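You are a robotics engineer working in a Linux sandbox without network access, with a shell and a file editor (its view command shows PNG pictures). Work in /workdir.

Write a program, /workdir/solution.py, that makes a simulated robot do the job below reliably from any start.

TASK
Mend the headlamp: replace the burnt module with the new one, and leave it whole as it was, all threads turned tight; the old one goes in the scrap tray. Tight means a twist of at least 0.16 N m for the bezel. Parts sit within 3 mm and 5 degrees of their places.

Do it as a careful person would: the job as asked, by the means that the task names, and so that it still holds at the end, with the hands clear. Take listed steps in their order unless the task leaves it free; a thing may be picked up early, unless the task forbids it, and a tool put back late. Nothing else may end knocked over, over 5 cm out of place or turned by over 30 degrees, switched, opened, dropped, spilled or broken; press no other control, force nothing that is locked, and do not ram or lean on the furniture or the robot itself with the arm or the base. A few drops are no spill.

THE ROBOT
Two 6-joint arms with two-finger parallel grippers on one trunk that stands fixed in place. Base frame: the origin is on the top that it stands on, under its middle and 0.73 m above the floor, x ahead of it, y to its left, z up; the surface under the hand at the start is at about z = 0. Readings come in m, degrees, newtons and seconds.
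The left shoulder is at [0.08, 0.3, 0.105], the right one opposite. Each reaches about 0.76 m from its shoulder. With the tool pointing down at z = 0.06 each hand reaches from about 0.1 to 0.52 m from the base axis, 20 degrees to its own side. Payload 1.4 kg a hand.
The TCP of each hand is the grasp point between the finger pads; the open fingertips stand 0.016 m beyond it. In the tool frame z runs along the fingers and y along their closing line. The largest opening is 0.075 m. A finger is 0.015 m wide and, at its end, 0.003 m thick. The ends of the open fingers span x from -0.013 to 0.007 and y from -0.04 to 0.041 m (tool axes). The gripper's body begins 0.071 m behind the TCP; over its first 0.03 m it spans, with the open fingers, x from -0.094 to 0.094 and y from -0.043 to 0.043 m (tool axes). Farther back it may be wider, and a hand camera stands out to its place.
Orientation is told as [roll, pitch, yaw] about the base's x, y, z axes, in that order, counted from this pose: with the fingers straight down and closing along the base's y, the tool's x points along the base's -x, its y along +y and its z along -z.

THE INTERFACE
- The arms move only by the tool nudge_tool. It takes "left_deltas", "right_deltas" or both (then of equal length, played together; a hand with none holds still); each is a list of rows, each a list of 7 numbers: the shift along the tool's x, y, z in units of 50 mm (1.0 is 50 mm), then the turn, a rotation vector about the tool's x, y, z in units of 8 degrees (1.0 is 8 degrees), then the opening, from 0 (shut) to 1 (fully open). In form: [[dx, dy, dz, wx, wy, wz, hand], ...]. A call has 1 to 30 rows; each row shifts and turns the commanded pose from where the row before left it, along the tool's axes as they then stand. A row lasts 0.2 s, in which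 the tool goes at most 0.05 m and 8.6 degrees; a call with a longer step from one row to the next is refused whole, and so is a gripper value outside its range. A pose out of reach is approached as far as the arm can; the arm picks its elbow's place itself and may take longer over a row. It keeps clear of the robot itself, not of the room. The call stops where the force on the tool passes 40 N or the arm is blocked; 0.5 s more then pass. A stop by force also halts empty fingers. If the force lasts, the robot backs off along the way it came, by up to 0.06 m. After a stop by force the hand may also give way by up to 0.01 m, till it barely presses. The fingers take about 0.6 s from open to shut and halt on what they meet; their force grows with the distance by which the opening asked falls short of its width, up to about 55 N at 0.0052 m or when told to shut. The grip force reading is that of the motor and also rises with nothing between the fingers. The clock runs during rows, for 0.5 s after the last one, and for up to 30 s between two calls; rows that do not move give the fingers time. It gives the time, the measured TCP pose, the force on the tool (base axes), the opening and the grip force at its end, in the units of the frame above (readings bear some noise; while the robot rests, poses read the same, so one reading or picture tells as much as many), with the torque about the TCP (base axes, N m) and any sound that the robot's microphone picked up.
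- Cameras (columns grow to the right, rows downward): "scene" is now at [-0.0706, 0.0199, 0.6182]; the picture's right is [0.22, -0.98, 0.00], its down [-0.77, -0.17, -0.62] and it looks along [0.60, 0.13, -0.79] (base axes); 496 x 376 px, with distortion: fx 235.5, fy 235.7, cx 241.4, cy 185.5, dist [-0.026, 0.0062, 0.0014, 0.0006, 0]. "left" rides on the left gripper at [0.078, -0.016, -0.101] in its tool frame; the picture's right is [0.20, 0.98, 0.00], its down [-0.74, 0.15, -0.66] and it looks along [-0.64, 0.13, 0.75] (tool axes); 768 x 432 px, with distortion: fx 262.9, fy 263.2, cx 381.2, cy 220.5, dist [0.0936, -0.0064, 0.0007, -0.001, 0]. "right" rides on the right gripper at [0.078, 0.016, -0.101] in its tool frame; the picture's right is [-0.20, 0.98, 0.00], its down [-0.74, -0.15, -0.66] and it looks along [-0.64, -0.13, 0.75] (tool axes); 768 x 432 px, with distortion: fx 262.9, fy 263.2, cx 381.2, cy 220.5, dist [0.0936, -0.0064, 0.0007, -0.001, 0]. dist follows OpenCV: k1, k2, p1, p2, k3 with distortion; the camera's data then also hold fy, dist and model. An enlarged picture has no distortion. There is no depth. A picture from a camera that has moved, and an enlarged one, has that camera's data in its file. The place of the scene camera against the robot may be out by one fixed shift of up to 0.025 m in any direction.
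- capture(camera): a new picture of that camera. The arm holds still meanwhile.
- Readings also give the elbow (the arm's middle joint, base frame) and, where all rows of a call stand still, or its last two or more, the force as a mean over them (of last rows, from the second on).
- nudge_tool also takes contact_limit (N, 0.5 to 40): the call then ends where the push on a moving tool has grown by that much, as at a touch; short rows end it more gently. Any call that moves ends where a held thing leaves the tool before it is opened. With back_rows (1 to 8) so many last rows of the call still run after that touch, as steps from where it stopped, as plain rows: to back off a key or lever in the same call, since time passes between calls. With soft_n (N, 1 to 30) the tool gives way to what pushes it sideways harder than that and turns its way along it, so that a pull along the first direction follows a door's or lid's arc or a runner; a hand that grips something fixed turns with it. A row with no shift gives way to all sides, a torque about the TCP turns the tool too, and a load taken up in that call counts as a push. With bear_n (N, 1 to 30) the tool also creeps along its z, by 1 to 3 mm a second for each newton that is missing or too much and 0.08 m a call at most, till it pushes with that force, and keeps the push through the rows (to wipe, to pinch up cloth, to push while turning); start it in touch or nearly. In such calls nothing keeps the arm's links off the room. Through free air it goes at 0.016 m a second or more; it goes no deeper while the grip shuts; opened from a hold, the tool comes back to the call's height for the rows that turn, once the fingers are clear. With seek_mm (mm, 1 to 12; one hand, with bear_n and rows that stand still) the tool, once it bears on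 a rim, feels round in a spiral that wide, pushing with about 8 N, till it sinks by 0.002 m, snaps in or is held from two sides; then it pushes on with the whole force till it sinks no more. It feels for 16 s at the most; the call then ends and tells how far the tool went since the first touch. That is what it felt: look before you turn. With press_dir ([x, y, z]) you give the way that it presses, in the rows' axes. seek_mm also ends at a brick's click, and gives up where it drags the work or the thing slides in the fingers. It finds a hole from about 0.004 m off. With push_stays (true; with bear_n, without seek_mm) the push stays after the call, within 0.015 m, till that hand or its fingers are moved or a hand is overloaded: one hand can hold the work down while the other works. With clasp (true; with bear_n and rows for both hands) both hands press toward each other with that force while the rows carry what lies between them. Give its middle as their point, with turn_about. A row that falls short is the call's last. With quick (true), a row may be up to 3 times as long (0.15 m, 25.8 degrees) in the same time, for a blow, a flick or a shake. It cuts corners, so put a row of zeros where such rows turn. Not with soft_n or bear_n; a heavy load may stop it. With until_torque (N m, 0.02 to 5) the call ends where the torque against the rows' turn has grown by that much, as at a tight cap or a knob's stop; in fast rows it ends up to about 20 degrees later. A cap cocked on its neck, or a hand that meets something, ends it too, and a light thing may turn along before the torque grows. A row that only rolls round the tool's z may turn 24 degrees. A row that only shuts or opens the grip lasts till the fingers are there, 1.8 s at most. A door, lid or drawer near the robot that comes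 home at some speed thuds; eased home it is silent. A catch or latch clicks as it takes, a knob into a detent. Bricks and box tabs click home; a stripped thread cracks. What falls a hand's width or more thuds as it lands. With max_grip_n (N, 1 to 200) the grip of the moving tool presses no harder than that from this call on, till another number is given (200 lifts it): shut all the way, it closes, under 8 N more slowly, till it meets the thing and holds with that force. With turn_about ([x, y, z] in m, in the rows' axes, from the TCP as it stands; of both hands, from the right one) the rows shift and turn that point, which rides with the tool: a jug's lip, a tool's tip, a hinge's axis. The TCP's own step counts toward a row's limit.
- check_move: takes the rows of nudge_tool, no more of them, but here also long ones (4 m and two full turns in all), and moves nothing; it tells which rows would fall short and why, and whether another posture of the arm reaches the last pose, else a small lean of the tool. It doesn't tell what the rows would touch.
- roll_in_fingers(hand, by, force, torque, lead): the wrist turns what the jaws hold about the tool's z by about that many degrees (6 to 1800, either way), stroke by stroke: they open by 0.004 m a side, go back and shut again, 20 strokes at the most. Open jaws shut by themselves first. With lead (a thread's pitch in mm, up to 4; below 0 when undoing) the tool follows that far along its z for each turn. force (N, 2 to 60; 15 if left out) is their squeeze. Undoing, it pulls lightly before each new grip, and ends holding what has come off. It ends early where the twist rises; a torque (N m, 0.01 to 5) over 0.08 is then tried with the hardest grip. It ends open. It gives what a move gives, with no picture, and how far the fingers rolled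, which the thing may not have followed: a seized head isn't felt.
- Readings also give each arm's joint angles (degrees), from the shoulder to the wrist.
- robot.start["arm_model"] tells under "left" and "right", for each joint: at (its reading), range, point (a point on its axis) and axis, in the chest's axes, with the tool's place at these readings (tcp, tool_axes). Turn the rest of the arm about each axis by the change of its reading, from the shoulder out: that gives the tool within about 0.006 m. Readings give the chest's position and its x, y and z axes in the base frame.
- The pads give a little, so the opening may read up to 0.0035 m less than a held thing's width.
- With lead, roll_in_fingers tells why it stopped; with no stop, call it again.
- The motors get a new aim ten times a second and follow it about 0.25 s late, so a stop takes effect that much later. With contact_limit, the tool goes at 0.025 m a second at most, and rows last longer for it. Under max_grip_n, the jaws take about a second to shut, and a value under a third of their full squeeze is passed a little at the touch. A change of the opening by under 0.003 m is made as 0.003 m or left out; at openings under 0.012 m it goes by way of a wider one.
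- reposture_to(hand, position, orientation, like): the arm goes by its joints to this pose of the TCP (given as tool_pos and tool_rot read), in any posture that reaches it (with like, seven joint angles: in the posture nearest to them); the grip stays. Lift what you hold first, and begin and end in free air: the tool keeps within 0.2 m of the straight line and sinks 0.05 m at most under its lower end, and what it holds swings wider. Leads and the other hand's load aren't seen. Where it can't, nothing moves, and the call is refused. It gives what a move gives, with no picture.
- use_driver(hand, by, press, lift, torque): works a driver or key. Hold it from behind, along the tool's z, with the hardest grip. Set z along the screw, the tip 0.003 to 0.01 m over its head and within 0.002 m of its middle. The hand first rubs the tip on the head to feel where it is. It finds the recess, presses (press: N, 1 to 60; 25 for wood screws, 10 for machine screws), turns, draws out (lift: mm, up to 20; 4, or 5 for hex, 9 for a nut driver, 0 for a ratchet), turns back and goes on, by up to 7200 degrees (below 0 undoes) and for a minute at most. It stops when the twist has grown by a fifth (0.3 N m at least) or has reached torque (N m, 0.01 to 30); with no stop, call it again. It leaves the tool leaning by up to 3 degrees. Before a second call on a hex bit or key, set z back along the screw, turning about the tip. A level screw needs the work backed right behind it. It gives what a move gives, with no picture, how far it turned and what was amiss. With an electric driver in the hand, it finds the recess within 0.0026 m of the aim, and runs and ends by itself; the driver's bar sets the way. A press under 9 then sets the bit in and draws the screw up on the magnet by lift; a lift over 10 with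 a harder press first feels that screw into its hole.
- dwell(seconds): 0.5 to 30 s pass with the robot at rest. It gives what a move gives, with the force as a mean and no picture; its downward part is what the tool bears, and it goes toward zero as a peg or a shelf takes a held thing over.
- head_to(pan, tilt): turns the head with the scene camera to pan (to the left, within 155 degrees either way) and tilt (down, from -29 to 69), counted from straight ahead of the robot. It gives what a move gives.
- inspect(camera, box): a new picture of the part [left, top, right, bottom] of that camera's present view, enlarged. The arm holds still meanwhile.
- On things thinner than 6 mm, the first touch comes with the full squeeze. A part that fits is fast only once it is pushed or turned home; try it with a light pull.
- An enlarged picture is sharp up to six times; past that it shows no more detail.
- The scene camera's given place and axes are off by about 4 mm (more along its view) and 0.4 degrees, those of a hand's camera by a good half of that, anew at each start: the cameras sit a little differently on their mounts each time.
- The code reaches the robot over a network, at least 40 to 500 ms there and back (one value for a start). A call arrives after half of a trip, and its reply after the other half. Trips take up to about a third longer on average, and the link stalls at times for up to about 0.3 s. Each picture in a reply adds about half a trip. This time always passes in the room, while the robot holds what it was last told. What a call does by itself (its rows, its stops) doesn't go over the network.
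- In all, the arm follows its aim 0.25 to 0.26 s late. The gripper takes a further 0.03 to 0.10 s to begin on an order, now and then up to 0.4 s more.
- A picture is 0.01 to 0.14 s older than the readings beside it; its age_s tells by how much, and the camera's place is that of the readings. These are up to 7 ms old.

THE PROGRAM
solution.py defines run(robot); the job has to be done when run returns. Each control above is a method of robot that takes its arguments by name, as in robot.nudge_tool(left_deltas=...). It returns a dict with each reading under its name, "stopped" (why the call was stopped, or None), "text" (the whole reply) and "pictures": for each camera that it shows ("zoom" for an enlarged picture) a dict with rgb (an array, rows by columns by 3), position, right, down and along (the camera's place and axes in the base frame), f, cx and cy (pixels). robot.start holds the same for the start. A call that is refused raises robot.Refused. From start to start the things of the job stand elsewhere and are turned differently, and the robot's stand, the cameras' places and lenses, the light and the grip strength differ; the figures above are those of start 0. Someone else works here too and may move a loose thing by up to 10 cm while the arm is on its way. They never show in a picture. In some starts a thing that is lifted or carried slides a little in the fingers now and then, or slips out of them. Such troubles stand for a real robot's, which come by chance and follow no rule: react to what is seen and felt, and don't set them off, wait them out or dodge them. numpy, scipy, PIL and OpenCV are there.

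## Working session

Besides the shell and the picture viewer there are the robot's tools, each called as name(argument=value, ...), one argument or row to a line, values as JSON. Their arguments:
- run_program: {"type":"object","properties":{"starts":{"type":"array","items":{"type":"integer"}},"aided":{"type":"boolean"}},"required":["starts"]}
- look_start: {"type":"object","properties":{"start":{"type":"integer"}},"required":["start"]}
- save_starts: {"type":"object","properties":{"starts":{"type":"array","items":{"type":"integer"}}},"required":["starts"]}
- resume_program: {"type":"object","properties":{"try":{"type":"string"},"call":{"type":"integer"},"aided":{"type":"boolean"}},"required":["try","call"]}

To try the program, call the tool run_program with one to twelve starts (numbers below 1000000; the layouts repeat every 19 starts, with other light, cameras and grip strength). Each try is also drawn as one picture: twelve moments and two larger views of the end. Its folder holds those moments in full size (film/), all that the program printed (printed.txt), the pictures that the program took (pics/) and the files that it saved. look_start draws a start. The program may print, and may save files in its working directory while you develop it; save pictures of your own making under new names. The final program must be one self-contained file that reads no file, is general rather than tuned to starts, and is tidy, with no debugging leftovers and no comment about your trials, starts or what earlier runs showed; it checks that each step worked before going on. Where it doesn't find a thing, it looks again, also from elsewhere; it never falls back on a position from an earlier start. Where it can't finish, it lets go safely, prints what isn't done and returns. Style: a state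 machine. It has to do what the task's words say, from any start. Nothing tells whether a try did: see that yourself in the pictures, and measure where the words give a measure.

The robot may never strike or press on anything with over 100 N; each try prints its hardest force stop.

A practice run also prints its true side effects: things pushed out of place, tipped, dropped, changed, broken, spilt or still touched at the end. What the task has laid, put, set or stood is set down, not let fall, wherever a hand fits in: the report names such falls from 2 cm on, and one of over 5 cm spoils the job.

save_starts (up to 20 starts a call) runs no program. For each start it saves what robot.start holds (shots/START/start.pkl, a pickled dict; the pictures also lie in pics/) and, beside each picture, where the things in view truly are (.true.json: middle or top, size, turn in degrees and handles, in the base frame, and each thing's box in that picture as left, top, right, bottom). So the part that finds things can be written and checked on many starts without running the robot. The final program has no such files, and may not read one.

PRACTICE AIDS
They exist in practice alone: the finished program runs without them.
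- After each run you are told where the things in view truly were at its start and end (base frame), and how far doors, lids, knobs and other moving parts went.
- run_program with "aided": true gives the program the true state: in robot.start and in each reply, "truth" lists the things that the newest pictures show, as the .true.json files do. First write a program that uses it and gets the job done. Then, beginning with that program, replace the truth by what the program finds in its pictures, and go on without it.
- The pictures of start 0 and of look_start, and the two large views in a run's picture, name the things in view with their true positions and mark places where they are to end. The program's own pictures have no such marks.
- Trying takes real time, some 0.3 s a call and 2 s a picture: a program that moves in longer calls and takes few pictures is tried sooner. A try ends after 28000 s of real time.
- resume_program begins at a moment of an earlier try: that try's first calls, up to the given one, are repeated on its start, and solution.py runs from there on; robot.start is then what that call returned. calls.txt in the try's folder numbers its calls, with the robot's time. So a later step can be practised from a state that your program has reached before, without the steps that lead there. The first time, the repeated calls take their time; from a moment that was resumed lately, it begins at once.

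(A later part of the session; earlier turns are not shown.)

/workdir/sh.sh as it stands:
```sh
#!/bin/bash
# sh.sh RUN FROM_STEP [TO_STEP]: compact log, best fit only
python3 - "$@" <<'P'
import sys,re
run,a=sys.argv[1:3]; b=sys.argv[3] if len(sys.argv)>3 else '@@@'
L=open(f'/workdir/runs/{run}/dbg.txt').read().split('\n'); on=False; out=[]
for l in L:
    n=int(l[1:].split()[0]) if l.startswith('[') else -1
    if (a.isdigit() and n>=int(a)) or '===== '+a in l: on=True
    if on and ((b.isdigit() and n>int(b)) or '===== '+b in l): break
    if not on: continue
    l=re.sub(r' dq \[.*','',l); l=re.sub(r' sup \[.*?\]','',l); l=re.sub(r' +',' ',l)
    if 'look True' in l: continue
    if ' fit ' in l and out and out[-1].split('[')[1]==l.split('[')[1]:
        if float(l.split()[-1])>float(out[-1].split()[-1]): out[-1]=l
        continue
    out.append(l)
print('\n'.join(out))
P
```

run_program(
  starts=[207,208,209,210,211,212,213,214,215,216,217,218],
  aided=true,
)

```text
start 207: the program ran to its end; ended at 339 s after 250 calls; force stops 0; side effects: none; picture: runs/029_start207/film.png
truly, at the start (base frame, m): new module middle [0.456, -0.082, 0.023], turned 136.0 degrees; lens middle [0.32, 0.0, 0.08], turned -90.0 degrees; bezel middle [0.32, 0.0, 0.067], turned -90.0 degrees; scrap tray top [0.415, 0.185, 0.016], turned -90.0 degrees; scrap tray middle [0.415, 0.185, 0.022], turned -90.0 degrees; headlamp board middle [0.365, 0.0, 0.012], turned -90.0 degrees; headlamp body middle [0.319, 0.0, 0.031], turned -90.0 degrees; headlamp leaflet middle [0.633, 0.0, 0.133], turned -90.0 degrees
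truly, at the end (base frame, m): reflector middle [0.321, 0.0, 0.067], turned -92.0 degrees; lens middle [0.321, 0.0, 0.08], turned -90.0 degrees; bezel middle [0.241, 0.082, 0.036], turned -3.0 degrees; headlamp body middle [0.319, 0.0, 0.031], turned -89.0 degrees; headlamp board middle [0.365, 0.0, 0.012], turned -90.0 degrees; scrap tray middle [0.415, 0.185, 0.022], turned -90.0 degrees; headlamp leaflet middle [0.633, 0.0, 0.133], turned -90.0 degrees
Trying to put back the bezel: the left arm cannot reach.
Trying to free the hands: the left arm cannot reach.
Trying to free the hands: the left arm cannot reach.
Trying to free the hands: the left arm cannot reach.
Trying to free the hands: the left arm cannot reach.
Trying to free the hands: the left arm cannot reach.
Not done: put back the bezel; screw the bezel tight; draw the hands clear.

start 208: the program ran to its end; ended at 657 s after 378 calls; force stops 0; side effects: none; picture: runs/029_start208/film.png
truly, at the start (base frame, m): new module middle [0.394, 0.005, 0.023], turned 124.0 degrees; lens middle [0.32, 0.05, 0.08], turned -90.0 degrees; bezel middle [0.32, 0.05, 0.067], turned -90.0 degrees; scrap tray top [0.415, 0.235, 0.016], turned -90.0 degrees; scrap tray middle [0.415, 0.235, 0.022], turned -90.0 degrees; headlamp board middle [0.365, 0.05, 0.012], turned -90.0 degrees; headlamp body middle [0.319, 0.05, 0.031], turned -90.0 degrees; headlamp leaflet middle [0.633, 0.05, 0.133], turned -90.0 degrees
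truly, at the end (base frame, m): lens middle [0.319, 0.05, 0.08], turned -90.0 degrees; bezel middle [0.32, 0.05, 0.067], turned 58.0 degrees; burnt module middle [0.417, 0.234, 0.027], turned -54.0 degrees; scrap tray top [0.415, 0.235, 0.016], turned -90.0 degrees; scrap tray middle [0.415, 0.235, 0.022], turned -90.0 degrees; headlamp body middle [0.319, 0.05, 0.031], turned -91.0 degrees; headlamp board middle [0.365, 0.05, 0.012], turned -90.0 degrees
The headlamp is mended and the burnt module is in the scrap tray.

start 209: the program ran to its end; ended at 587 s after 378 calls; force stops 0; side effects: none; picture: runs/029_start209/film.png
truly, at the start (base frame, m): new module middle [0.402, -0.144, 0.023], turned 163.0 degrees; lens middle [0.32, -0.1, 0.08], turned -90.0 degrees; bezel middle [0.32, -0.1, 0.067], turned -90.0 degrees; scrap tray top [0.415, 0.085, 0.016], turned -90.0 degrees; headlamp board middle [0.365, -0.1, 0.012], turned -90.0 degrees; headlamp body middle [0.319, -0.1, 0.031], turned -90.0 degrees; scrap tray middle [0.415, 0.085, 0.022], turned -90.0 degrees; headlamp leaflet middle [0.633, -0.1, 0.133], turned -90.0 degrees
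truly, at the end (base frame, m): new module middle [0.319, -0.1, 0.054], turned 175.0 degrees; lens middle [0.318, -0.1, 0.08], turned -90.0 degrees; bezel middle [0.32, -0.1, 0.067], turned 25.0 degrees; burnt module middle [0.416, 0.085, 0.027], turned -64.0 degrees; scrap tray top [0.415, 0.085, 0.016], turned -90.0 degrees; headlamp body middle [0.319, -0.1, 0.031], turned -91.0 degrees; headlamp board middle [0.365, -0.1, 0.012], turned -90.0 degrees; scrap tray middle [0.415, 0.085, 0.022], turned -90.0 degrees; headlamp leaflet middle [0.633, -0.1, 0.133], turned -90.0 degrees
The headlamp is mended and the burnt module is in the scrap tray.

start 210: the program ran to its end; ended at 555 s after 369 calls; force stops 0; side effects: none; picture: runs/029_start210/film.png
truly, at the start (base frame, m): new module middle [0.392, -0.086, 0.023], turned -175.0 degrees; lens middle [0.27, -0.05, 0.08], turned -90.0 degrees; bezel middle [0.27, -0.05, 0.067], turned -90.0 degrees; scrap tray top [0.365, 0.135, 0.016], turned -90.0 degrees; scrap tray middle [0.365, 0.135, 0.022], turned -90.0 degrees; headlamp board middle [0.315, -0.05, 0.012], turned -90.0 degrees; headlamp body middle [0.269, -0.05, 0.031], turned -90.0 degrees; headlamp leaflet middle [0.583, -0.05, 0.133], turned -90.0 degrees
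truly, at the end (base frame, m): new module middle [0.269, -0.05, 0.054], turned -99.0 degrees; reflector middle [0.269, -0.051, 0.067], turned -91.0 degrees; lens middle [0.269, -0.051, 0.08], turned -92.0 degrees; bezel middle [0.27, -0.05, 0.067], turned 24.0 degrees; burnt module middle [0.367, 0.135, 0.027], turned -117.0 degrees; scrap tray top [0.365, 0.135, 0.016], turned -90.0 degrees; scrap tray middle [0.365, 0.135, 0.022], turned -90.0 degrees; headlamp body middle [0.269, -0.05, 0.031], turned -91.0 degrees; headlamp board middle [0.315, -0.05, 0.012], turned -90.0 degrees; headlamp leaflet middle [0.583, -0.05, 0.133], turned -90.0 degrees
The headlamp is mended and the burnt module is in the scrap tray.

start 211: the program ran to its end; ended at 581 s after 407 calls; force stops 0; side effects: none; picture: runs/029_start211/film.png
truly, at the start (base frame, m): new module middle [0.424, -0.172, 0.023], turned -56.0 degrees; lens middle [0.32, 0.0, 0.08], turned -90.0 degrees; bezel middle [0.32, 0.0, 0.067], turned -90.0 degrees; scrap tray top [0.415, 0.185, 0.016], turned -90.0 degrees; scrap tray middle [0.415, 0.185, 0.022], turned -90.0 degrees; headlamp board middle [0.365, 0.0, 0.012], turned -90.0 degrees; headlamp body middle [0.319, 0.0, 0.031], turned -90.0 degrees; headlamp leaflet middle [0.633, 0.0, 0.133], turned -90.0 degrees
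truly, at the end (base frame, m): lens middle [0.32, 0.0, 0.08], turned -90.0 degrees; bezel middle [0.32, 0.0, 0.067], turned -36.0 degrees; burnt module middle [0.417, 0.186, 0.027], turned -57.0 degrees; scrap tray top [0.415, 0.185, 0.016], turned -90.0 degrees; scrap tray middle [0.415, 0.185, 0.022], turned -90.0 degrees; headlamp body middle [0.319, 0.0, 0.031], turned -91.0 degrees; headlamp board middle [0.365, 0.0, 0.012], turned -90.0 degrees
The headlamp is mended and the burnt module is in the scrap tray.

start 212: the program ran to its end; ended at 582 s after 390 calls; force stops 0; side effects: none; picture: runs/029_start212/film.png
truly, at the start (base frame, m): new module middle [0.386, -0.207, 0.023], turned 118.0 degrees; lens middle [0.27, -0.05, 0.08], turned -90.0 degrees; bezel middle [0.27, -0.05, 0.067], turned -90.0 degrees; scrap tray top [0.374, -0.081, 0.016], turned -142.0 degrees; scrap tray middle [0.374, -0.081, 0.022], turned -142.0 degrees; headlamp board middle [0.315, -0.05, 0.012], turned -90.0 degrees; headlamp body middle [0.269, -0.05, 0.031], turned -90.0 degrees; headlamp leaflet middle [0.583, -0.05, 0.133], turned -90.0 degrees
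truly, at the end (base frame, m): new module middle [0.269, -0.05, 0.054], turned 150.0 degrees; lens middle [0.27, -0.05, 0.08], turned -92.0 degrees; bezel middle [0.27, -0.05, 0.067], turned 58.0 degrees; burnt module middle [0.375, -0.081, 0.027], turned -164.0 degrees; scrap tray top [0.374, -0.081, 0.016], turned -142.0 degrees; scrap tray middle [0.374, -0.081, 0.022], turned -142.0 degrees; headlamp body middle [0.269, -0.05, 0.031], turned -91.0 degrees; headlamp board middle [0.315, -0.05, 0.012], turned -90.0 degrees; headlamp leaflet middle [0.583, -0.05, 0.133], turned -90.0 degrees
The headlamp is mended and the burnt module is in the scrap tray.

start 213: the program ran to its end; ended at 590 s after 369 calls; force stops 0; side effects: none; picture: runs/029_start213/film.png
truly, at the start (base frame, m): new module middle [0.329, -0.15, 0.023], turned 168.0 degrees; lens middle [0.22, 0.0, 0.08], turned -90.0 degrees; bezel middle [0.22, 0.0, 0.067], turned -90.0 degrees; scrap tray top [0.316, 0.021, 0.016], turned -118.0 degrees; scrap tray middle [0.316, 0.021, 0.022], turned -118.0 degrees; headlamp leaflet middle [0.533, 0.0, 0.133], turned -90.0 degrees; headlamp board middle [0.265, 0.0, 0.012], turned -90.0 degrees; headlamp body middle [0.219, 0.0, 0.031], turned -90.0 degrees
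truly, at the end (base frame, m): new module middle [0.22, 0.0, 0.054], turned -160.0 degrees; reflector middle [0.3, 0.142, 0.024], turned -53.0 degrees; lens middle [0.227, -0.024, 0.057], turned -147.0 degrees; bezel middle [0.141, 0.081, 0.036], turned -13.0 degrees; burnt module middle [0.319, 0.021, 0.027], turned -13.0 degrees; scrap tray top [0.316, 0.021, 0.016], turned -118.0 degrees; scrap tray middle [0.316, 0.021, 0.022], turned -118.0 degrees; headlamp board middle [0.265, 0.0, 0.012], turned -90.0 degrees; headlamp body middle [0.219, 0.0, 0.031], turned -90.0 degrees; headlamp leaflet middle [0.533, 0.0, 0.133], turned -90.0 degrees
Trying to put back the reflector and lens: the reflector and lens does not sit right.
Trying to put back the reflector and lens: the reflector and lens does not sit right.
Trying to put back the reflector and lens: the reflector and lens is nowhere to be seen.
Trying to put back the reflector and lens: the reflector and lens is nowhere to be seen.
Trying to put back the reflector and lens: the reflector and lens is nowhere to be seen.
Not done: put back the reflector and lens; put back the bezel; screw the bezel tight; draw the hands clear.

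start 214: the program ran to its end; ended at 624 s after 379 calls; force stops 0; side effects: none; picture: runs/029_start214/film.png
truly, at the start (base frame, m): new module middle [0.471, -0.144, 0.023], turned 138.0 degrees; lens middle [0.32, -0.05, 0.08], turned -90.0 degrees; bezel middle [0.32, -0.05, 0.067], turned -90.0 degrees; scrap tray top [0.415, 0.135, 0.016], turned -90.0 degrees; scrap tray middle [0.415, 0.135, 0.022], turned -90.0 degrees; headlamp board middle [0.365, -0.05, 0.012], turned -90.0 degrees; headlamp body middle [0.319, -0.05, 0.031], turned -90.0 degrees; headlamp leaflet middle [0.633, -0.05, 0.133], turned -90.0 degrees
truly, at the end (base frame, m): new module middle [0.32, -0.05, 0.054], turned 159.0 degrees; lens middle [0.32, -0.05, 0.08], turned -61.0 degrees; bezel middle [0.32, -0.05, 0.067], turned -32.0 degrees; burnt module middle [0.415, 0.134, 0.027], turned -61.0 degrees; scrap tray top [0.415, 0.135, 0.016], turned -90.0 degrees; scrap tray middle [0.415, 0.135, 0.022], turned -90.0 degrees; headlamp body middle [0.319, -0.05, 0.031], turned -91.0 degrees; headlamp board middle [0.365, -0.05, 0.012], turned -90.0 degrees
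truly, parts that move: light switch rocker turns from -7 (shut) to 7 (open) degrees: 7 at the start, 7 to 7 on the way, 7 at the end
The headlamp is mended and the burnt module is in the scrap tray.

start 215: the program ran to its end; ended at 713 s after 462 calls; force stops 0; side effects: none; picture: runs/029_start215/film.png
truly, at the start (base frame, m): new module middle [0.434, -0.12, 0.023], turned -35.0 degrees; lens middle [0.32, -0.05, 0.08], turned -90.0 degrees; bezel middle [0.32, -0.05, 0.067], turned -90.0 degrees; scrap tray top [0.415, 0.135, 0.016], turned -90.0 degrees; scrap tray middle [0.415, 0.135, 0.022], turned -90.0 degrees; headlamp board middle [0.365, -0.05, 0.012], turned -90.0 degrees; headlamp body middle [0.319, -0.05, 0.031], turned -90.0 degrees; headlamp leaflet middle [0.633, -0.05, 0.133], turned -90.0 degrees
truly, at the end (base frame, m): new module middle [0.319, -0.05, 0.054], turned 44.0 degrees; lens middle [0.319, -0.05, 0.08], turned -80.0 degrees; bezel middle [0.32, -0.05, 0.067], turned -28.0 degrees; burnt module middle [0.418, 0.134, 0.027], turned -119.0 degrees; scrap tray top [0.415, 0.135, 0.016], turned -90.0 degrees; scrap tray middle [0.415, 0.135, 0.022], turned -90.0 degrees; headlamp body middle [0.319, -0.05, 0.031], turned -91.0 degrees; headlamp board middle [0.365, -0.05, 0.012], turned -90.0 degrees
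Trying to put back the reflector and lens: the reflector and lens does not go onto its seat.
The headlamp is mended and the burnt module is in the scrap tray.

start 216: the program ran to its end; ended at 539 s after 380 calls; force stops 0; side effects: none; picture: runs/029_start216/film.png
truly, at the start (base frame, m): new module middle [0.428, -0.112, 0.023], turned 96.0 degrees; lens middle [0.32, 0.0, 0.08], turned -90.0 degrees; bezel middle [0.32, 0.0, 0.067], turned -90.0 degrees; scrap tray top [0.415, 0.185, 0.016], turned -90.0 degrees; scrap tray middle [0.415, 0.185, 0.022], turned -90.0 degrees; headlamp board middle [0.365, 0.0, 0.012], turned -90.0 degrees; headlamp body middle [0.319, 0.0, 0.031], turned -90.0 degrees; headlamp leaflet middle [0.633, 0.0, 0.133], turned -90.0 degrees
truly, at the end (base frame, m): lens middle [0.319, 0.001, 0.08], turned -91.0 degrees; bezel middle [0.32, 0.0, 0.067], turned 60.0 degrees; burnt module middle [0.417, 0.184, 0.027], turned -57.0 degrees; scrap tray top [0.415, 0.185, 0.016], turned -90.0 degrees; scrap tray middle [0.415, 0.185, 0.022], turned -90.0 degrees; headlamp body middle [0.319, 0.0, 0.031], turned -91.0 degrees; headlamp board middle [0.365, 0.0, 0.012], turned -90.0 degrees
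The headlamp is mended and the burnt module is in the scrap tray.

start 217: the program ran to its end; ended at 532 s after 380 calls; force stops 0; side effects: none; picture: runs/029_start217/film.png
truly, at the start (base frame, m): new module middle [0.386, -0.207, 0.023], turned 70.0 degrees; lens middle [0.32, 0.0, 0.08], turned -90.0 degrees; bezel middle [0.32, 0.0, 0.067], turned -90.0 degrees; scrap tray top [0.441, -0.015, 0.016], turned -73.0 degrees; scrap tray middle [0.441, -0.015, 0.022], turned -73.0 degrees; headlamp board middle [0.365, 0.0, 0.012], turned -90.0 degrees; headlamp body middle [0.319, 0.0, 0.031], turned -90.0 degrees; headlamp leaflet middle [0.633, 0.0, 0.133], turned -90.0 degrees
truly, at the end (base frame, m): lens middle [0.319, 0.0, 0.08], turned -88.0 degrees; bezel middle [0.32, 0.0, 0.067], turned 25.0 degrees; burnt module middle [0.444, -0.016, 0.027], turned -100.0 degrees; scrap tray top [0.441, -0.015, 0.016], turned -73.0 degrees; headlamp body middle [0.319, 0.0, 0.031], turned -91.0 degrees; headlamp board middle [0.365, 0.0, 0.012], turned -90.0 degrees; scrap tray middle [0.441, -0.015, 0.022], turned -73.0 degrees
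The headlamp is mended and the burnt module is in the scrap tray.

start 218: the program ran to its end; ended at 1008 s after 745 calls; force stops 0; side effects: none; picture: runs/029_start218/film.png
truly, at the start (base frame, m): new module middle [0.363, -0.085, 0.023], turned -82.0 degrees; lens middle [0.27, -0.1, 0.08], turned -90.0 degrees; bezel middle [0.27, -0.1, 0.067], turned -90.0 degrees; scrap tray top [0.365, 0.085, 0.016], turned -90.0 degrees; scrap tray middle [0.365, 0.085, 0.022], turned -90.0 degrees; headlamp board middle [0.315, -0.1, 0.012], turned -90.0 degrees; headlamp body middle [0.269, -0.1, 0.031], turned -90.0 degrees; headlamp leaflet middle [0.583, -0.1, 0.133], turned -90.0 degrees
truly, at the end (base frame, m): new module middle [0.27, -0.1, 0.054], turned -75.0 degrees; reflector middle [0.27, -0.1, 0.067], turned -91.0 degrees; lens middle [0.271, -0.1, 0.08], turned -90.0 degrees; bezel middle [0.27, -0.1, 0.067], turned 46.0 degrees; burnt module middle [0.365, 0.085, 0.027], turned -62.0 degrees; scrap tray top [0.365, 0.085, 0.016], turned -90.0 degrees; headlamp body middle [0.269, -0.1, 0.031], turned -91.0 degrees; headlamp board middle [0.315, -0.1, 0.012], turned -90.0 degrees; scrap tray middle [0.365, 0.085, 0.022], turned -90.0 degrees; headlamp leaflet middle [0.583, -0.1, 0.133], turned -90.0 degrees
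Trying to put back the bezel: the bezel does not go onto its seat.
Trying to put back the bezel: the bezel does not go onto its seat.
Trying to put back the bezel: the bezel does not go onto its seat.
Trying to put back the bezel: the bezel does not go onto its seat.
The headlamp is mended and the burnt module is in the scrap tray.
```

```bash
cd /workdir; grep -E "TROUBLE|=====" runs/029_start207/dbg.txt | head -30; ./sh.sh 029_start207 FIT_BEZEL | cut -c1-170 | head -20;  ./sh.sh 029_start207 FIT_OPTICS FIT_BEZEL | cut -c1-170 | tail -12
```

```text
[0 0s] ===== SURVEY
[21 28s] ===== UNSCREW
[98 176s] ===== PARK_BEZEL
[129 209s] ===== PARK_OPTICS
[154 232s] ===== SCRAP_OLD
[182 259s] ===== FIT_NEW
[217 299s] ===== FIT_OPTICS
[248 335s] ===== FIT_BEZEL
[248 335s] !!!! TROUBLE the left arm cannot reach
[248 335s] ===== RECOVER
[248 335s] !!!! TROUBLE the left arm cannot reach
[248 335s] ===== RECOVER
[248 335s] !!!! TROUBLE the left arm cannot reach
[248 335s] ===== RECOVER
[248 335s] !!!! TROUBLE the left arm cannot reach
[248 335s] ===== RECOVER
[248 335s] !!!! TROUBLE the left arm cannot reach
[248 335s] ===== RECOVER
[248 335s] !!!! TROUBLE the left arm cannot reach
[248 335s] ===== RECOVER
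[248 335s] !!!! TROUBLE the left arm cannot reach
[249 338s] !!!! TROUBLE the left arm cannot reach
[248 335s] ===== FIT_BEZEL
[248 335s] PLAN bezel left lean 0 0
[248 335s] !!!! TROUBLE the left arm cannot reach
[248 335s] ===== RECOVER
[248 335s] !!!! TROUBLE the left arm cannot reach
[248 335s] ===== RECOVER
[248 335s] !!!! TROUBLE the left arm cannot reach
[248 335s] ===== RECOVER
[248 335s] !!!! TROUBLE the left arm cannot reach
[248 335s] ===== RECOVER
[248 335s] !!!! TROUBLE the left arm cannot reach
[248 335s] ===== RECOVER
[248 335s] !!!! TROUBLE the left arm cannot reach
[248 335s] ===== RECOVER
[248 335s] !!!! TROUBLE the left arm cannot reach
[249 338s] NOTE None ["left hand out of reach, approached as far as the arm can: row 1 (row 1: the arm can't take that pose from this posture; short by 0.0 m and 5.0 degr
[249 338s] open l foot [348.8 -31.8 92.8] tilt 9.5 spin 0 err [ 24.2 -28.8 -2.8] F [-1.1, 0.7, -0.7] tw -0.04 w 0.075 0.1
[249 338s] !!!! TROUBLE the left arm cannot reach
[250 339s] open r foot [ 319.5 -395.8 149.5] tilt 0.3 spin 0 err [ 1.8 0.4 -0.5] F [-0.4, 0.2, 0.2] tw -0.01 w 0.0748 0.1
[250 339s] END real 557
[240 329s] TRUTH lens [319.0 3.0 75.0] tilt 4 yaw -90.0
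[241 329s] fit reflector and lens [319.0 1.4 60.2] tilt [-2.2 2.5] share 0.81
[242 332s] TRUTH reflector [321.0 0.0 55.0] tilt 1 yaw -92.0
[242 332s] TRUTH lens [321.0 0.0 72.0] tilt 1 yaw -90.0
[242 332s] shake l foot [320.4 0.2 56.0] tilt 0.4 spin 0 err [0.2 0.6 3.0] F [0.9, -0.8, 1.9] tw -0.01 w 0.034
[244 332s] fit reflector and lens [321.0 -0.2 55.7] tilt [-0.6 0.8] share 0.78
[245 334s] TRUTH new module [321.0 0.0 43.0] tilt 0 yaw 156.0
[245 334s] TRUTH reflector [321.0 0.0 55.0] tilt 0 yaw -92.0
[245 334s] TRUTH lens [321.0 0.0 72.0] tilt 0 yaw -90.0
[245 334s] open l foot [321.0 -0.2 55.7] tilt 1.0 spin 0 err [0.2 0.6 3.0] F [0.4, -0.8, 1.0] tw -0.01 w 0.051 0.1
[246 335s] move l foot [344.7 -29.6 92.8] tilt 8.6 spin 0 err [ 21.7 -26.9 -2.9] F [-3.3, 4.8, -3.2] tw 0.02 w 0.051
[248 335s] fit reflector and lens [320.3 0.4 55.4] tilt [-0.1 -0.3] share 0.85
```

```bash
cd /workdir && ./sh.sh 029_start213 FIT_OPTICS | cut -c1-150 | head -90
```

```text
[196 331s] ===== FIT_OPTICS
[196 331s] PLAN reflector and lens left lean 0 0
[197 337s] move r foot [ 308.6 -398.4 149.6] tilt 0.3 spin 0 err [ 1.8 -0.0 -0.4] F [-0.3, -0.7, 0.1] tw -0.01 w 0.04
[198 339s] move l foot [295.8 139.9 67.2] tilt 0.5 spin 0 err [ 0.2 1.0 -1.0] F [-2.2, 2.6, -0.6] tw -0.01 w 0.041
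[199 340s] open l foot [296.5 139.0 67.3] tilt 0.6 spin 0 err [ 0.9 0.1 -0.9] F [-0.8, 1.4, 0.1] tw 0.0 w 0.063 0.0
[201 340s] fit reflector and lens [295.3 139.0 11.7] tilt [-0.1 -0.1] share 0.81
[202 343s] move l foot [295.5 139.5 66.2] tilt 0.3 spin 0 err [ 0.4 0.6 -2.2] F [-1.0, 1.3, -0.2] tw 0.02 w 0.063
[203 345s] move l foot [295.2 139.9 11.6] tilt 0.3 spin 0 err [ 0.1 1.0 -0.4] F [0.5, 0.4, 1.7] tw 0.01 w 0.063
[204 348s] shake l foot [295.6 140.3 11.5] tilt 0.2 spin 0 err [ 0.4 1.4 -0.5] F [0.9, 0.0, -0.3] tw -0.03 w 0.063
[206 348s] fit reflector and lens [295.8 139.1 11.6] tilt [-0.2 -0.0] share 0.91
[207 353s] TRUTH reflector [295.0 140.0 12.0] tilt 0 yaw -60.0
[207 353s] TRUTH lens [296.0 139.0 29.0] tilt 0 yaw -61.0
[207 353s] close l foot [295.5 139.4 11.4] tilt 0.1 spin 0 err [-0.1 0.9 -0.3] F [0.9, 0.0, -0.6] tw 0.0 w 0.0346 14.2
[208 355s] TRUTH reflector [296.0 140.0 40.0] tilt 4 yaw -56.0
[208 355s] TRUTH lens [296.0 139.0 64.0] tilt 3 yaw -61.0
[208 355s] move l foot [295.8 139.4 69.9] tilt 0.0 spin 0 err [0.2 0.4 0.7] F [0.3, 0.1, -1.3] tw -0.01 w 0.0353
[209 355s] TRUTH reflector [300.0 142.0 12.0] tilt 0 yaw -53.0
[209 355s] TRUTH lens [296.0 139.0 62.0] tilt 3 yaw -61.0
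[210 355s] fit reflector and lens [288.9 142.6 66.4] tilt [-1.9 0.6] share 0.23
[212 355s] fit reflector's foot [296.1 138.9 70.6] tilt [0.1 0.1] share 1.00
[213 359s] TRUTH new module [219.0 -2.0 42.0] tilt 13 yaw -160.0
[213 359s] TRUTH lens [224.0 9.0 64.0] tilt 4 yaw -90.0
[213 359s] move l foot [223.2 6.9 72.4] tilt 1.4 spin 0 err [3.3 6.6 3.1] F [-0.6, 4.6, -0.5] tw 0.05 w 0.0338
[214 360s] TRUTH new module [219.0 -2.0 41.0] tilt 15 yaw -161.0
[214 360s] TRUTH lens [224.0 8.0 65.0] tilt 3 yaw -90.0
[214 360s] move l foot [222.9 6.0 73.4] tilt 1.2 spin 0 err [3.0 5.8 3.4] F [-0.5, 2.4, -1.0] tw -0.03 w 0.0338
[215 363s] TRUTH lens [223.0 8.0 65.0] tilt 4 yaw -90.0
[215 363s] shake l foot [222.7 6.0 73.3] tilt 1.4 spin 0 err [2.8 5.6 3.3] F [1.9, -1.4, 1.5] tw -0.03 w 0.0338
[217 363s] fit reflector and lens [219.3 13.9 58.1] tilt [-2.5 -0.7] share 0.36
[217 363s] fit neck [219.6 -1.0 43.5] tilt [-0.3 0.2] share 0.93
[218 367s] TRUTH new module [219.0 -3.0 41.0] tilt 18 yaw -162.0
[218 367s] TRUTH lens [223.0 7.0 66.0] tilt 4 yaw -90.0
[218 367s] TRUTH bezel [141.0 81.0 12.0] tilt 0 yaw -13.0
[218 367s] shake l foot [223.0 6.5 72.7] tilt 1.6 spin 0 err [3.1 7.1 2.6] F [2.2, 0.9, 3.0] tw -0.05 w 0.0338
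[220 367s] fit reflector and lens [218.5 11.6 66.4] tilt [-1.2 0.7] share 0.38
[220 367s] fit neck [219.5 -1.0 43.5] tilt [-0.3 0.2] share 0.94
[221 372s] TRUTH new module [220.0 -1.0 43.0] tilt 0 yaw -161.0
[221 372s] TRUTH lens [218.0 -5.0 64.0] tilt 3 yaw -90.0
[221 372s] shake l foot [218.3 -5.9 70.6] tilt 1.1 spin 0 err [-1.1 -4.4 0.6] F [0.8, -1.3, 0.4] tw 0.0 w 0.0338
[223 372s] fit reflector and lens [212.0 -1.2 56.3] tilt [1.0 2.9] share 0.36
[223 372s] fit neck [219.4 -1.3 42.9] tilt [-0.3 -0.0] share 0.98
[224 376s] TRUTH lens [217.0 -5.0 63.0] tilt 3 yaw -90.0
[224 376s] shake l foot [218.2 -5.2 69.7] tilt 0.8 spin 0 err [-1.2 -3.6 -0.3] F [0.5, -0.4, 0.0] tw -0.03 w 0.0338
[226 376s] fit reflector and lens [211.0 0.4 67.7] tilt [0.8 3.6] share 0.38
[226 376s] fit neck [219.5 -1.1 43.1] tilt [-0.3 -0.0] share 0.98
[227 380s] TRUTH new module [220.0 0.0 43.0] tilt 0 yaw -161.0
[227 380s] TRUTH lens [218.0 -5.0 63.0] tilt 3 yaw -90.0
[227 380s] shake l foot [217.6 -5.2 70.0] tilt 0.8 spin 0 err [-1.9 -3.8 0.0] F [0.8, -1.2, 1.4] tw 0.0 w 0.0338
[229 380s] fit reflector and lens [214.9 4.5 68.2] tilt [-4.1 -0.2] share 0.35
[229 380s] fit neck [219.4 -1.1 43.1] tilt [-0.3 0.0] share 0.97
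[230 383s] TRUTH lens [217.0 -5.0 63.0] tilt 2 yaw -90.0
[230 383s] move l foot [217.8 -5.6 67.6] tilt 1.9 spin 0 err [-1.7 -3.7 14.6] F [-0.1, -4.1, 11.4] tw -0.02 w 0.0338
[232 383s] fit reflector and lens [211.0 0.0 65.7] tilt [-1.4 3.1] share 0.36
[233 387s] shake l foot [216.8 -6.1 68.5] tilt 2.4 spin 0 err [-2.7 -4.1 15.5] F [1.5, -2.7, 9.7] tw -0.01 w 0.0338
[235 387s] fit reflector and lens [211.3 -0.0 65.1] tilt [-1.1 3.3] share 0.38
[236 390s] TRUTH lens [217.0 -1.0 68.0] tilt 3 yaw -90.0
[236 390s] move l foot [216.6 -2.2 73.7] tilt 1.1 spin 0 err [-2.8 -0.6 3.8] F [-0.9, 2.5, -1.3] tw 0.01 w 0.0338
[237 393s] TRUTH new module [219.0 0.0 43.0] tilt 0 yaw -161.0
[237 393s] TRUTH lens [219.0 0.0 63.0] tilt 4 yaw -90.0
[237 393s] shake l foot [218.1 -1.5 68.9] tilt 0.5 spin 0 err [-1.2 -0.3 -1.1] F [-0.3, -0.8, 0.7] tw -0.03 w 0.0338
[239 393s] fit reflector and lens [216.7 3.5 53.7] tilt [-3.0 2.1] share 0.59
[239 393s] fit neck [214.4 2.0 42.8] tilt [-0.0 -0.0] share 0.17
[240 397s] TRUTH lens [224.0 -6.0 76.0] tilt 6 yaw -90.0
[240 397s] shake l foot [219.3 -1.3 69.0] tilt 0.3 spin 0 err [ 0.1 -0.1 -1.0] F [-1.1, 2.3, -2.0] tw -0.04 w 0.0338
[242 397s] fit reflector and lens [222.7 -4.4 61.6] tilt [ 3.0 -5.6] share 0.70
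[242 397s] fit neck [219.7 -0.5 43.4] tilt [-0.2 0.1] share 0.73
[243 401s] TRUTH lens [219.0 1.0 86.0] tilt 0 yaw -90.0
[243 401s] shake l foot [220.2 -0.8 68.8] tilt 0.0 spin 0 err [ 0.5 -0.3 -1.2] F [-0.6, 0.0, -0.5] tw 0.01 w 0.0338
[245 401s] fit reflector and lens [219.3 0.6 69.0] tilt [ 0.2 -0.5] share 0.73
[245 401s] fit neck [219.7 -0.7 43.5] tilt [-0.3 0.1] share 0.98
[246 406s] TRUTH lens [219.0 0.0 86.0] tilt 0 yaw -90.0
[246 406s] shake l foot [219.7 0.3 69.2] tilt 0.3 spin 0 err [ 0.1 0.9 -0.9] F [-1.6, 3.1, -2.8] tw 0.0 w 0.0338
[248 406s] fit reflector and lens [219.3 0.2 69.3] tilt [ 0.1 -0.3] share 0.69
[248 406s] fit neck [219.7 -0.7 43.6] tilt [-0.3 0.1] share 0.96
[249 409s] TRUTH lens [220.0 0.0 69.0] tilt 0 yaw -90.0
[249 409s] move l foot [218.9 -1.3 51.7] tilt 0.0 spin 0 err [-0.7 -0.5 -1.3] F [0.7, -3.5, 0.6] tw 0.03 w 0.0338
[250 409s] TRUTH lens [220.0 0.0 68.0] tilt 0 yaw -90.0
[251 409s] fit reflector and lens [219.2 0.1 52.0] tilt [ 0.5 -0.4] share 0.82
[252 411s] TRUTH lens [220.0 0.0 64.0] tilt 0 yaw -90.0
[252 411s] open l foot [219.8 0.6 51.8] tilt 0.7 spin 0 err [-0.2 -0.1 -1.5] F [0.7, 0.0, 0.3] tw 0.0 w 0.0511 0.2
[253 412s] move l foot [218.7 0.6 71.5] tilt 0.6 spin 0 err [-0.7 -0.4 -1.5] F [0.9, -1.4, -1.8] tw -0.02 w 0.0511
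[255 412s] fit reflector and lens [216.6 3.8 53.7] tilt [-0.3 0.2] share 0.44
[257 412s] fit reflector and lens [216.4 4.3 56.1] tilt [-2.2 3.2] share 0.51
[257 412s] !!!! TROUBLE the reflector and lens does not sit right
[257 412s] ===== RECOVER
[257 412s] ===== FIT_OPTICS
[257 412s] PLAN reflector and lens left lean 0 0
[258 416s] move l foot [219.6 -1.1 95.4] tilt 0.1 spin 0 err [-0.1 -0.3 1.1] F [-1.5, 0.5, -0.2] tw 0.03 w 0.0511
[259 417s] open l foot [218.9 -1.4 95.7] tilt 0.2 spin 0 err [-0.7 -0.6 1.4] F [-0.7, 2.2, -0.3] tw -0.01 w 0.063 0.0
[261 417s] fit reflector and lens [219.5 -0.1 47.0] tilt [ 0.1 -0.2] share 0.67
```

```bash
cd /workdir && ./sh.sh 029_start215 FIT_OPTICS FIT_BEZEL | cut -c1-150 | head -64
```

```text
[202 333s] ===== FIT_OPTICS
[202 333s] PLAN reflector and lens right lean 0 0
[203 337s] move r foot [241.6 31.2 70.4] tilt 0.2 spin 0 err [-0.2 1.3 2.0] F [-0.9, -3.5, -1.4] tw 0.02 w 0.04
[204 338s] open r foot [242.1 32.3 70.1] tilt 0.2 spin 0 err [0.3 2.4 1.7] F [0.4, -0.6, 0.1] tw -0.04 w 0.0629 0.0
[206 338s] fit reflector and lens [241.8 29.4 11.9] tilt [-0.3 -0.5] share 0.94
[207 340s] move r foot [242.7 30.5 70.3] tilt 0.1 spin 0 err [0.9 1.2 1.0] F [-0.9, -0.3, -0.8] tw 0.03 w 0.0629
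[208 342s] move r foot [241.5 28.1 12.7] tilt 0.2 spin 0 err [-0.4 -1.3 0.7] F [-0.4, 0.2, 1.1] tw 0.02 w 0.0629
[209 345s] shake r foot [241.5 29.1 14.0] tilt 0.2 spin 0 err [-0.3 -0.2 2.0] F [1.4, 2.2, 0.1] tw 0.02 w 0.0629
[211 345s] fit reflector and lens [241.6 29.1 12.2] tilt [-0.2 -0.4] share 0.88
[212 349s] close r foot [242.2 28.4 13.5] tilt 0.2 spin 0 err [ 0.1 -0.7 2.1] F [-0.7, 0.1, -0.5] tw -0.01 w 0.0337 14.2
[213 351s] TRUTH reflector [243.0 30.0 61.0] tilt 5 yaw -72.0
[213 351s] TRUTH lens [241.0 27.0 78.0] tilt 18 yaw -62.0
[213 351s] move r foot [243.0 29.1 67.8] tilt 0.2 spin 0 err [ 1.3 -0.1 -1.6] F [-1.7, -3.1, -1.6] tw 0.01 w 0.0337
[215 351s] fit reflector and lens [241.1 29.3 68.9] tilt [ 0.8 -4.1] share 0.54
[216 351s] TRUTH lens [241.0 27.0 79.0] tilt 18 yaw -62.0
[217 351s] fit reflector's foot [241.9 29.0 67.9] tilt [-0.2 0.1] share 0.60
[218 355s] TRUTH reflector [319.0 -50.0 64.0] tilt 5 yaw -89.0
[218 355s] TRUTH lens [316.0 -53.0 81.0] tilt 18 yaw -79.0
[218 355s] move r foot [319.7 -51.1 69.5] tilt 0.3 spin 0 err [-0.5 -0.7 0.1] F [1.3, 1.8, -0.5] tw -0.01 w 0.0337
[219 356s] TRUTH lens [316.0 -53.0 82.0] tilt 18 yaw -79.0
[219 356s] move r foot [318.9 -50.7 69.7] tilt 0.3 spin 0 err [-1.3 -0.2 -0.3] F [-1.2, -0.8, -2.3] tw 0.01 w 0.0337
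[220 359s] TRUTH reflector [320.0 -48.0 66.0] tilt 5 yaw -89.0
[220 359s] TRUTH lens [317.0 -51.0 83.0] tilt 18 yaw -79.0
[220 359s] shake r foot [320.2 -48.9 71.2] tilt 0.2 spin 0 err [0.0 1.4 1.2] F [-1.4, -1.7, -0.1] tw 0.01 w 0.0337
[222 359s] fit reflector and lens [318.3 -49.2 73.9] tilt [-1.4 -2.6] share 0.43
[222 359s] fit neck [320.0 -50.0 43.3] tilt [-0.1 0.2] share 0.94
[223 363s] TRUTH reflector [320.0 -51.0 63.0] tilt 5 yaw -89.0
[223 363s] TRUTH lens [317.0 -53.0 80.0] tilt 18 yaw -79.0
[223 363s] shake r foot [320.2 -50.3 69.5] tilt 0.1 spin 0 err [ 0.2 -0.4 -0.5] F [-0.4, -0.9, -1.2] tw 0.0 w 0.0337
[225 363s] fit reflector and lens [318.8 -51.9 70.1] tilt [-0.1 0.7] share 0.47
[225 363s] fit neck [320.0 -50.0 43.2] tilt [-0.2 0.2] share 0.93
[226 366s] TRUTH new module [320.0 -51.0 43.0] tilt 3 yaw 43.0
[226 366s] TRUTH reflector [319.0 -52.0 54.0] tilt 4 yaw -89.0
[226 366s] TRUTH lens [317.0 -54.0 71.0] tilt 17 yaw -79.0
[226 366s] move r foot [319.6 -51.2 59.4] tilt 0.2 spin 0 err [-0.3 -1.1 6.4] F [2.9, 2.4, 7.9] tw -0.01 w 0.0337
[227 366s] TRUTH lens [317.0 -54.0 71.0] tilt 18 yaw -79.0
[228 366s] TRUTH reflector [319.0 -52.0 54.0] tilt 3 yaw -89.0
[228 366s] fit reflector and lens [318.3 -52.0 59.8] tilt [-0.7 -2.4] share 0.51
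[229 370s] TRUTH reflector [319.0 -52.0 54.0] tilt 4 yaw -89.0
[229 370s] TRUTH lens [317.0 -55.0 71.0] tilt 18 yaw -79.0
[229 370s] shake r foot [319.0 -51.5 60.0] tilt 0.4 spin 0 err [-1.1 -1.7 7.0] F [1.5, 1.4, 2.3] tw 0.02 w 0.0337
[231 370s] fit reflector and lens [317.8 -53.3 61.0] tilt [-0.4 0.6] share 0.42
[232 372s] TRUTH new module [320.0 -51.0 43.0] tilt 0 yaw 43.0
[232 372s] TRUTH reflector [322.0 -50.0 68.0] tilt 5 yaw -89.0
[232 372s] TRUTH lens [319.0 -52.0 85.0] tilt 19 yaw -79.0
[232 372s] move r foot [320.2 -49.1 74.5] tilt 0.9 spin 0 err [-0.0 0.6 4.5] F [-1.2, -2.2, -1.1] tw 0.0 w 0.0337
[233 375s] TRUTH reflector [320.0 -52.0 63.0] tilt 4 yaw -89.0
[233 375s] TRUTH lens [317.0 -54.0 80.0] tilt 18 yaw -79.0
[233 375s] shake r foot [318.5 -51.8 68.8] tilt 0.2 spin 0 err [-1.3 -1.8 -1.2] F [-1.1, -1.2, -2.2] tw 0.02 w 0.0337
[234 375s] TRUTH reflector [320.0 -51.0 63.0] tilt 4 yaw -89.0
[234 375s] TRUTH lens [318.0 -54.0 80.0] tilt 18 yaw -79.0
[235 375s] fit reflector and lens [318.9 -52.4 70.4] tilt [-1.2 -2.9] share 0.40
[235 375s] fit neck [319.9 -50.6 43.4] tilt [-0.2 0.1] share 0.93
[236 378s] TRUTH new module [320.0 -51.0 43.0] tilt 4 yaw 43.0
[236 378s] TRUTH reflector [319.0 -52.0 54.0] tilt 4 yaw -89.0
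[236 378s] TRUTH lens [317.0 -55.0 71.0] tilt 18 yaw -79.0
[236 378s] move r foot [320.3 -50.6 59.7] tilt 0.7 spin 0 err [ 0.2 -0.3 6.7] F [-1.0, -0.9, 4.4] tw 0.02 w 0.0337
[238 378s] fit reflector and lens [317.8 -52.8 60.7] tilt [-0.5 0.5] share 0.43
[239 382s] TRUTH new module [320.0 -51.0 43.0] tilt 2 yaw 43.0
[239 382s] TRUTH reflector [320.0 -52.0 54.0] tilt 4 yaw -89.0
[239 382s] TRUTH lens [317.0 -54.0 71.0] tilt 19 yaw -79.0
[239 382s] shake r foot [319.5 -50.9 59.9] tilt 0.5 spin 0 err [-0.5 -0.5 7.0] F [-0.3, 0.6, 3.5] tw -0.02 w 0.0337
[241 382s] fit reflector and lens [318.7 -51.8 58.8] tilt [ 1.5 -1.0] share 0.36
[242 385s] TRUTH new module [320.0 -51.0 43.0] tilt 0 yaw 43.0
```

```bash
cd /workdir && ./sh.sh 029_start218 FIT_OPTICS TIGHTEN | cut -c1-150 | sed -n 12,100p
```

```text
[216 318s] TRUTH reflector [ 344.0 -181.0 12.0] tilt 0 yaw -111.0
[216 318s] close r foot [ 344.2 -181.0 12.5] tilt 0.1 spin 0 err [-1.0 0.4 0.3] F [-0.6, -0.1, -0.2] tw 0.02 w 0.0339 14.3
[217 320s] TRUTH reflector [ 346.0 -181.0 68.0] tilt 0 yaw -111.0
[217 320s] TRUTH lens [ 346.0 -180.0 85.0] tilt 0 yaw -110.0
[217 320s] move r foot [ 345.4 -180.6 69.2] tilt 0.1 spin 0 err [ 0.3 0.4 -0.0] F [-1.3, -0.9, -2.6] tw 0.04 w 0.0339
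[219 320s] TRUTH reflector [ 346.0 -180.0 69.0] tilt 0 yaw -111.0
[219 320s] TRUTH lens [ 347.0 -180.0 86.0] tilt 0 yaw -110.0
[219 320s] fit reflector and lens [ 346.9 -180.1 68.4] tilt [0.1 0.1] share 0.92
[221 320s] fit reflector's foot [ 347.2 -180.0 68.7] tilt [0.1 0.1] share 0.90
[222 323s] TRUTH reflector [ 270.0 -102.0 67.0] tilt 0 yaw -90.0
[222 323s] TRUTH lens [ 270.0 -102.0 85.0] tilt 0 yaw -88.0
[222 323s] move r foot [ 270.7 -100.9 68.8] tilt 0.3 spin 0 err [ 0.6 -1.1 -0.4] F [2.1, 1.3, 0.3] tw 0.0 w 0.0339
[223 324s] TRUTH reflector [ 269.0 -103.0 68.0] tilt 0 yaw -90.0
[223 324s] TRUTH lens [ 269.0 -103.0 86.0] tilt 0 yaw -88.0
[223 324s] move r foot [ 270.7 -101.9 70.0] tilt 0.4 spin 0 err [ 0.7 -2.0 -0.0] F [0.0, 1.4, -0.8] tw 0.02 w 0.0339
[224 327s] TRUTH reflector [ 269.0 -103.0 69.0] tilt 0 yaw -90.0
[224 327s] TRUTH lens [ 270.0 -102.0 86.0] tilt 0 yaw -88.0
[224 327s] shake r foot [ 270.9 -101.0 70.4] tilt 0.1 spin 0 err [ 0.7 -1.1 0.4] F [-0.2, -0.1, 0.0] tw 0.0 w 0.0339
[226 327s] fit reflector and lens [ 270.0 -102.8 69.4] tilt [0.0 0.5] share 0.99
[226 327s] fit neck [ 270.5 -100.6 43.1] tilt [-0.1 0.2] share 0.96
[227 330s] TRUTH reflector [ 271.0 -100.0 69.0] tilt 0 yaw -90.0
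[227 330s] TRUTH lens [ 271.0 -100.0 86.0] tilt 0 yaw -88.0
[227 330s] shake r foot [ 270.7 -100.2 69.4] tilt 0.2 spin 0 err [ 0.2 0.4 -0.6] F [0.2, -1.0, -0.6] tw -0.03 w 0.0339
[229 330s] fit reflector and lens [ 271.0 -100.1 69.4] tilt [-0.2 -0.1] share 0.99
[229 330s] fit neck [ 270.3 -100.6 43.2] tilt [-0.2 0.1] share 0.97
[230 333s] TRUTH reflector [ 270.0 -100.0 55.0] tilt 0 yaw -90.0
[230 333s] TRUTH lens [ 270.0 -100.0 72.0] tilt 0 yaw -88.0
[230 333s] move r foot [ 270.5 -100.1 55.2] tilt 0.1 spin 0 err [0.1 0.5 2.2] F [0.9, 1.2, 4.8] tw -0.01 w 0.0339
[232 333s] fit reflector and lens [ 270.4 -100.2 55.1] tilt [-0.1 0.0] share 0.91
[233 334s] open r foot [ 270.4 -100.6 55.5] tilt 0.1 spin 0 err [0.1 0.1 2.6] F [-0.1, -0.3, 0.3] tw -0.02 w 0.0518 0.1
[234 336s] move r foot [ 270.5 -100.6 93.0] tilt 0.2 spin 0 err [ 0.2 0.0 -0.7] F [-0.5, 0.2, -0.4] tw 0.0 w 0.0518
[236 336s] fit reflector and lens [ 270.4 -100.2 54.8] tilt [0.1 0.2] share 0.87
[236 336s] ===== FIT_BEZEL
[236 336s] PLAN bezel right lean 0 0
[237 339s] TRUTH bezel [213.0 19.0 12.0] tilt 0 yaw 48.0
[237 339s] move r foot [192.2 -18.8 87.0] tilt 0.2 spin 0 err [ 0.8 0.5 -0.1] F [-2.3, -3.0, -1.3] tw -0.05 w 0.0518
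[238 340s] open r foot [191.9 -18.4 87.5] tilt 0.1 spin 0 err [0.4 0.8 0.4] F [-0.6, -2.1, -0.4] tw 0.02 w 0.0749 0.1
[239 340s] nospot bezel
[240 340s] nospot bezel
[240 340s] nospot bezel
[240 340s] find bezel 240 [212.5 18.5 12.0]
[240 340s] PLAN bezel right lean 0 60
[241 344s] move r foot [211.6 20.2 87.8] tilt 0.1 spin 60 err [-0.9 1.7 0.7] F [-3.3, -4.1, -2.3] tw 0.08 w 0.0749
[242 345s] open r foot [211.7 20.0 87.9] tilt 0.1 spin 60 err [-0.8 1.5 0.8] F [-1.8, -1.6, -1.4] tw 0.03 w 0.0749 0.1
[244 345s] fit bezel [213.3 19.2 11.2] tilt [ 0.1 -0.2] share 0.93
[245 346s] move r foot [213.5 20.4 87.4] tilt 0.3 spin 60 err [ 0.2 1.1 -0.2] F [-0.2, -1.3, -1.0] tw -0.03 w 0.0749
[246 349s] move r foot [211.7 19.4 13.1] tilt 0.2 spin 60 err [-1.5 0.2 1.1] F [-0.1, -0.4, 1.5] tw 0.01 w 0.0749
[247 352s] shake r foot [213.4 19.3 12.0] tilt 0.1 spin 60 err [ 0.1 0.2 -0.0] F [0.2, -0.2, -0.2] tw -0.02 w 0.0749
[249 352s] fit bezel [213.2 19.2 11.7] tilt [ 0.1 -0.2] share 0.93
[250 354s] TRUTH bezel [213.0 18.0 12.0] tilt 0 yaw 48.0
[250 354s] close r foot [214.2 18.3 11.8] tilt 0.2 spin 60 err [-0.2 0.2 0.2] F [0.7, 0.5, 1.0] tw 0.01 w 0.0462 17.7
[251 357s] TRUTH bezel [214.0 19.0 95.0] tilt 0 yaw 48.0
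[251 357s] move r foot [214.1 19.3 95.3] tilt 0.1 spin 60 err [0.9 0.2 0.2] F [-1.7, -1.8, -0.7] tw 0.02 w 0.0462
[253 357s] fit bezel [214.0 19.2 95.6] tilt [-0.2 -0.1] share 0.94
[254 360s] TRUTH bezel [ 268.0 -101.0 96.0] tilt 0 yaw 57.0
[254 360s] move r foot [ 270.4 -101.3 94.5] tilt 0.4 spin 30 err [-0.0 -0.5 -0.6] F [0.3, 1.4, 0.4] tw -0.05 w 0.0462
[255 360s] TRUTH bezel [ 268.0 -101.0 94.0] tilt 0 yaw 57.0
[255 360s] move r foot [ 270.2 -100.7 92.4] tilt 0.3 spin 30 err [-0.3 -0.1 -0.6] F [0.6, 1.3, 0.9] tw -0.01 w 0.0462
[256 363s] TRUTH bezel [269.0 -99.0 94.0] tilt 0 yaw 57.0
[256 363s] shake r foot [270.7 -99.6 92.0] tilt 0.1 spin 30 err [ 0.4 1.0 -1.0] F [-1.1, -0.6, -0.4] tw 0.01 w 0.0462
[258 363s] fit bezel [269.6 -98.8 93.5] tilt [ 0.1 -0.3] share 0.98
[258 363s] fit neck's foot [ 270.5 -100.2 42.7] tilt [-0.0 -0.0] share 1.00
[259 367s] TRUTH bezel [271.0 -99.0 93.0] tilt 0 yaw 57.0
[259 367s] shake r foot [271.4 -99.7 92.7] tilt 0.1 spin 30 err [ 0.8 0.5 -0.3] F [0.4, 0.1, -0.4] tw -0.01 w 0.0462
[261 367s] fit bezel [271.2 -99.6 92.8] tilt [-0.0 -0.1] share 0.97
[261 367s] fit neck's foot [ 274.2 -100.3 42.2] tilt [-0.1 0.0] share 0.93
[262 370s] TRUTH bezel [ 273.0 -101.0 93.0] tilt 0 yaw 56.0
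[262 370s] shake r foot [273.3 -99.7 92.4] tilt 0.1 spin 30 err [-0.9 0.6 -0.6] F [-1.2, -1.4, -0.2] tw 0.01 w 0.0462
[264 370s] fit bezel [ 273.6 -100.5 92.6] tilt [0.0 0.0] share 0.97
[264 370s] fit neck's foot [ 274.0 -100.1 41.9] tilt [-0.1 0.0] share 0.93
[265 374s] TRUTH reflector [ 271.0 -101.0 55.0] tilt 0 yaw -90.0
[265 374s] TRUTH lens [ 272.0 -100.0 72.0] tilt 0 yaw -88.0
[265 374s] TRUTH bezel [ 273.0 -101.0 50.0] tilt 0 yaw 56.0
[265 374s] move r foot [ 273.5 -100.6 49.7] tilt 0.3 spin 30 err [-0.4 -0.5 3.7] F [1.8, 0.9, 6.1] tw 0.0 w 0.0462
[267 374s] fit bezel [ 273.5 -100.9 49.5] tilt [0.2 0.2] share 0.97
[268 378s] shake r foot [ 273.5 -101.2 49.7] tilt 0.1 spin 30 err [-0.5 -1.2 3.7] F [-0.2, -0.4, 1.0] tw -0.04 w 0.0462
[270 378s] fit bezel [ 273.2 -100.7 49.6] tilt [-0.0 -0.1] share 0.98
[271 381s] TRUTH new module [ 271.0 -100.0 43.0] tilt 0 yaw -74.0
[271 381s] TRUTH bezel [ 274.0 -100.0 92.0] tilt 0 yaw 56.0
[271 381s] move r foot [273.3 -99.6 91.7] tilt 0.1 spin 30 err [-0.7 0.5 -1.3] F [-1.4, -2.6, -2.0] tw 0.06 w 0.0462
[272 384s] TRUTH bezel [ 275.0 -100.0 93.0] tilt 0 yaw 56.0
[272 384s] shake r foot [ 275.0 -100.6 92.3] tilt 0.2 spin 30 err [ 0.9 -0.4 -0.7] F [-0.8, 0.4, -1.3] tw 0.01 w 0.0462
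[274 384s] fit bezel [ 275.1 -100.3 92.5] tilt [-0.1 0.1] share 0.97
[274 384s] fit neck's foot [ 274.0 -100.1 41.9] tilt [-0.1 -0.0] share 0.95
[275 387s] TRUTH bezel [ 274.0 -101.0 93.0] tilt 0 yaw 56.0
[275 387s] shake r foot [ 273.6 -100.3 92.5] tilt 0.0 spin 30 err [-0.4 -0.2 -0.5] F [-1.5, -0.9, -1.0] tw 0.01 w 0.0462
[277 387s] fit bezel [ 274.0 -100.6 92.2] tilt [-0.0 0.0] share 0.97
[277 387s] fit neck's foot [273.7 -99.9 41.9] tilt [-0.1 -0.0] share 0.90
[278 392s] TRUTH bezel [ 272.0 -102.0 50.0] tilt 0 yaw 56.0
```

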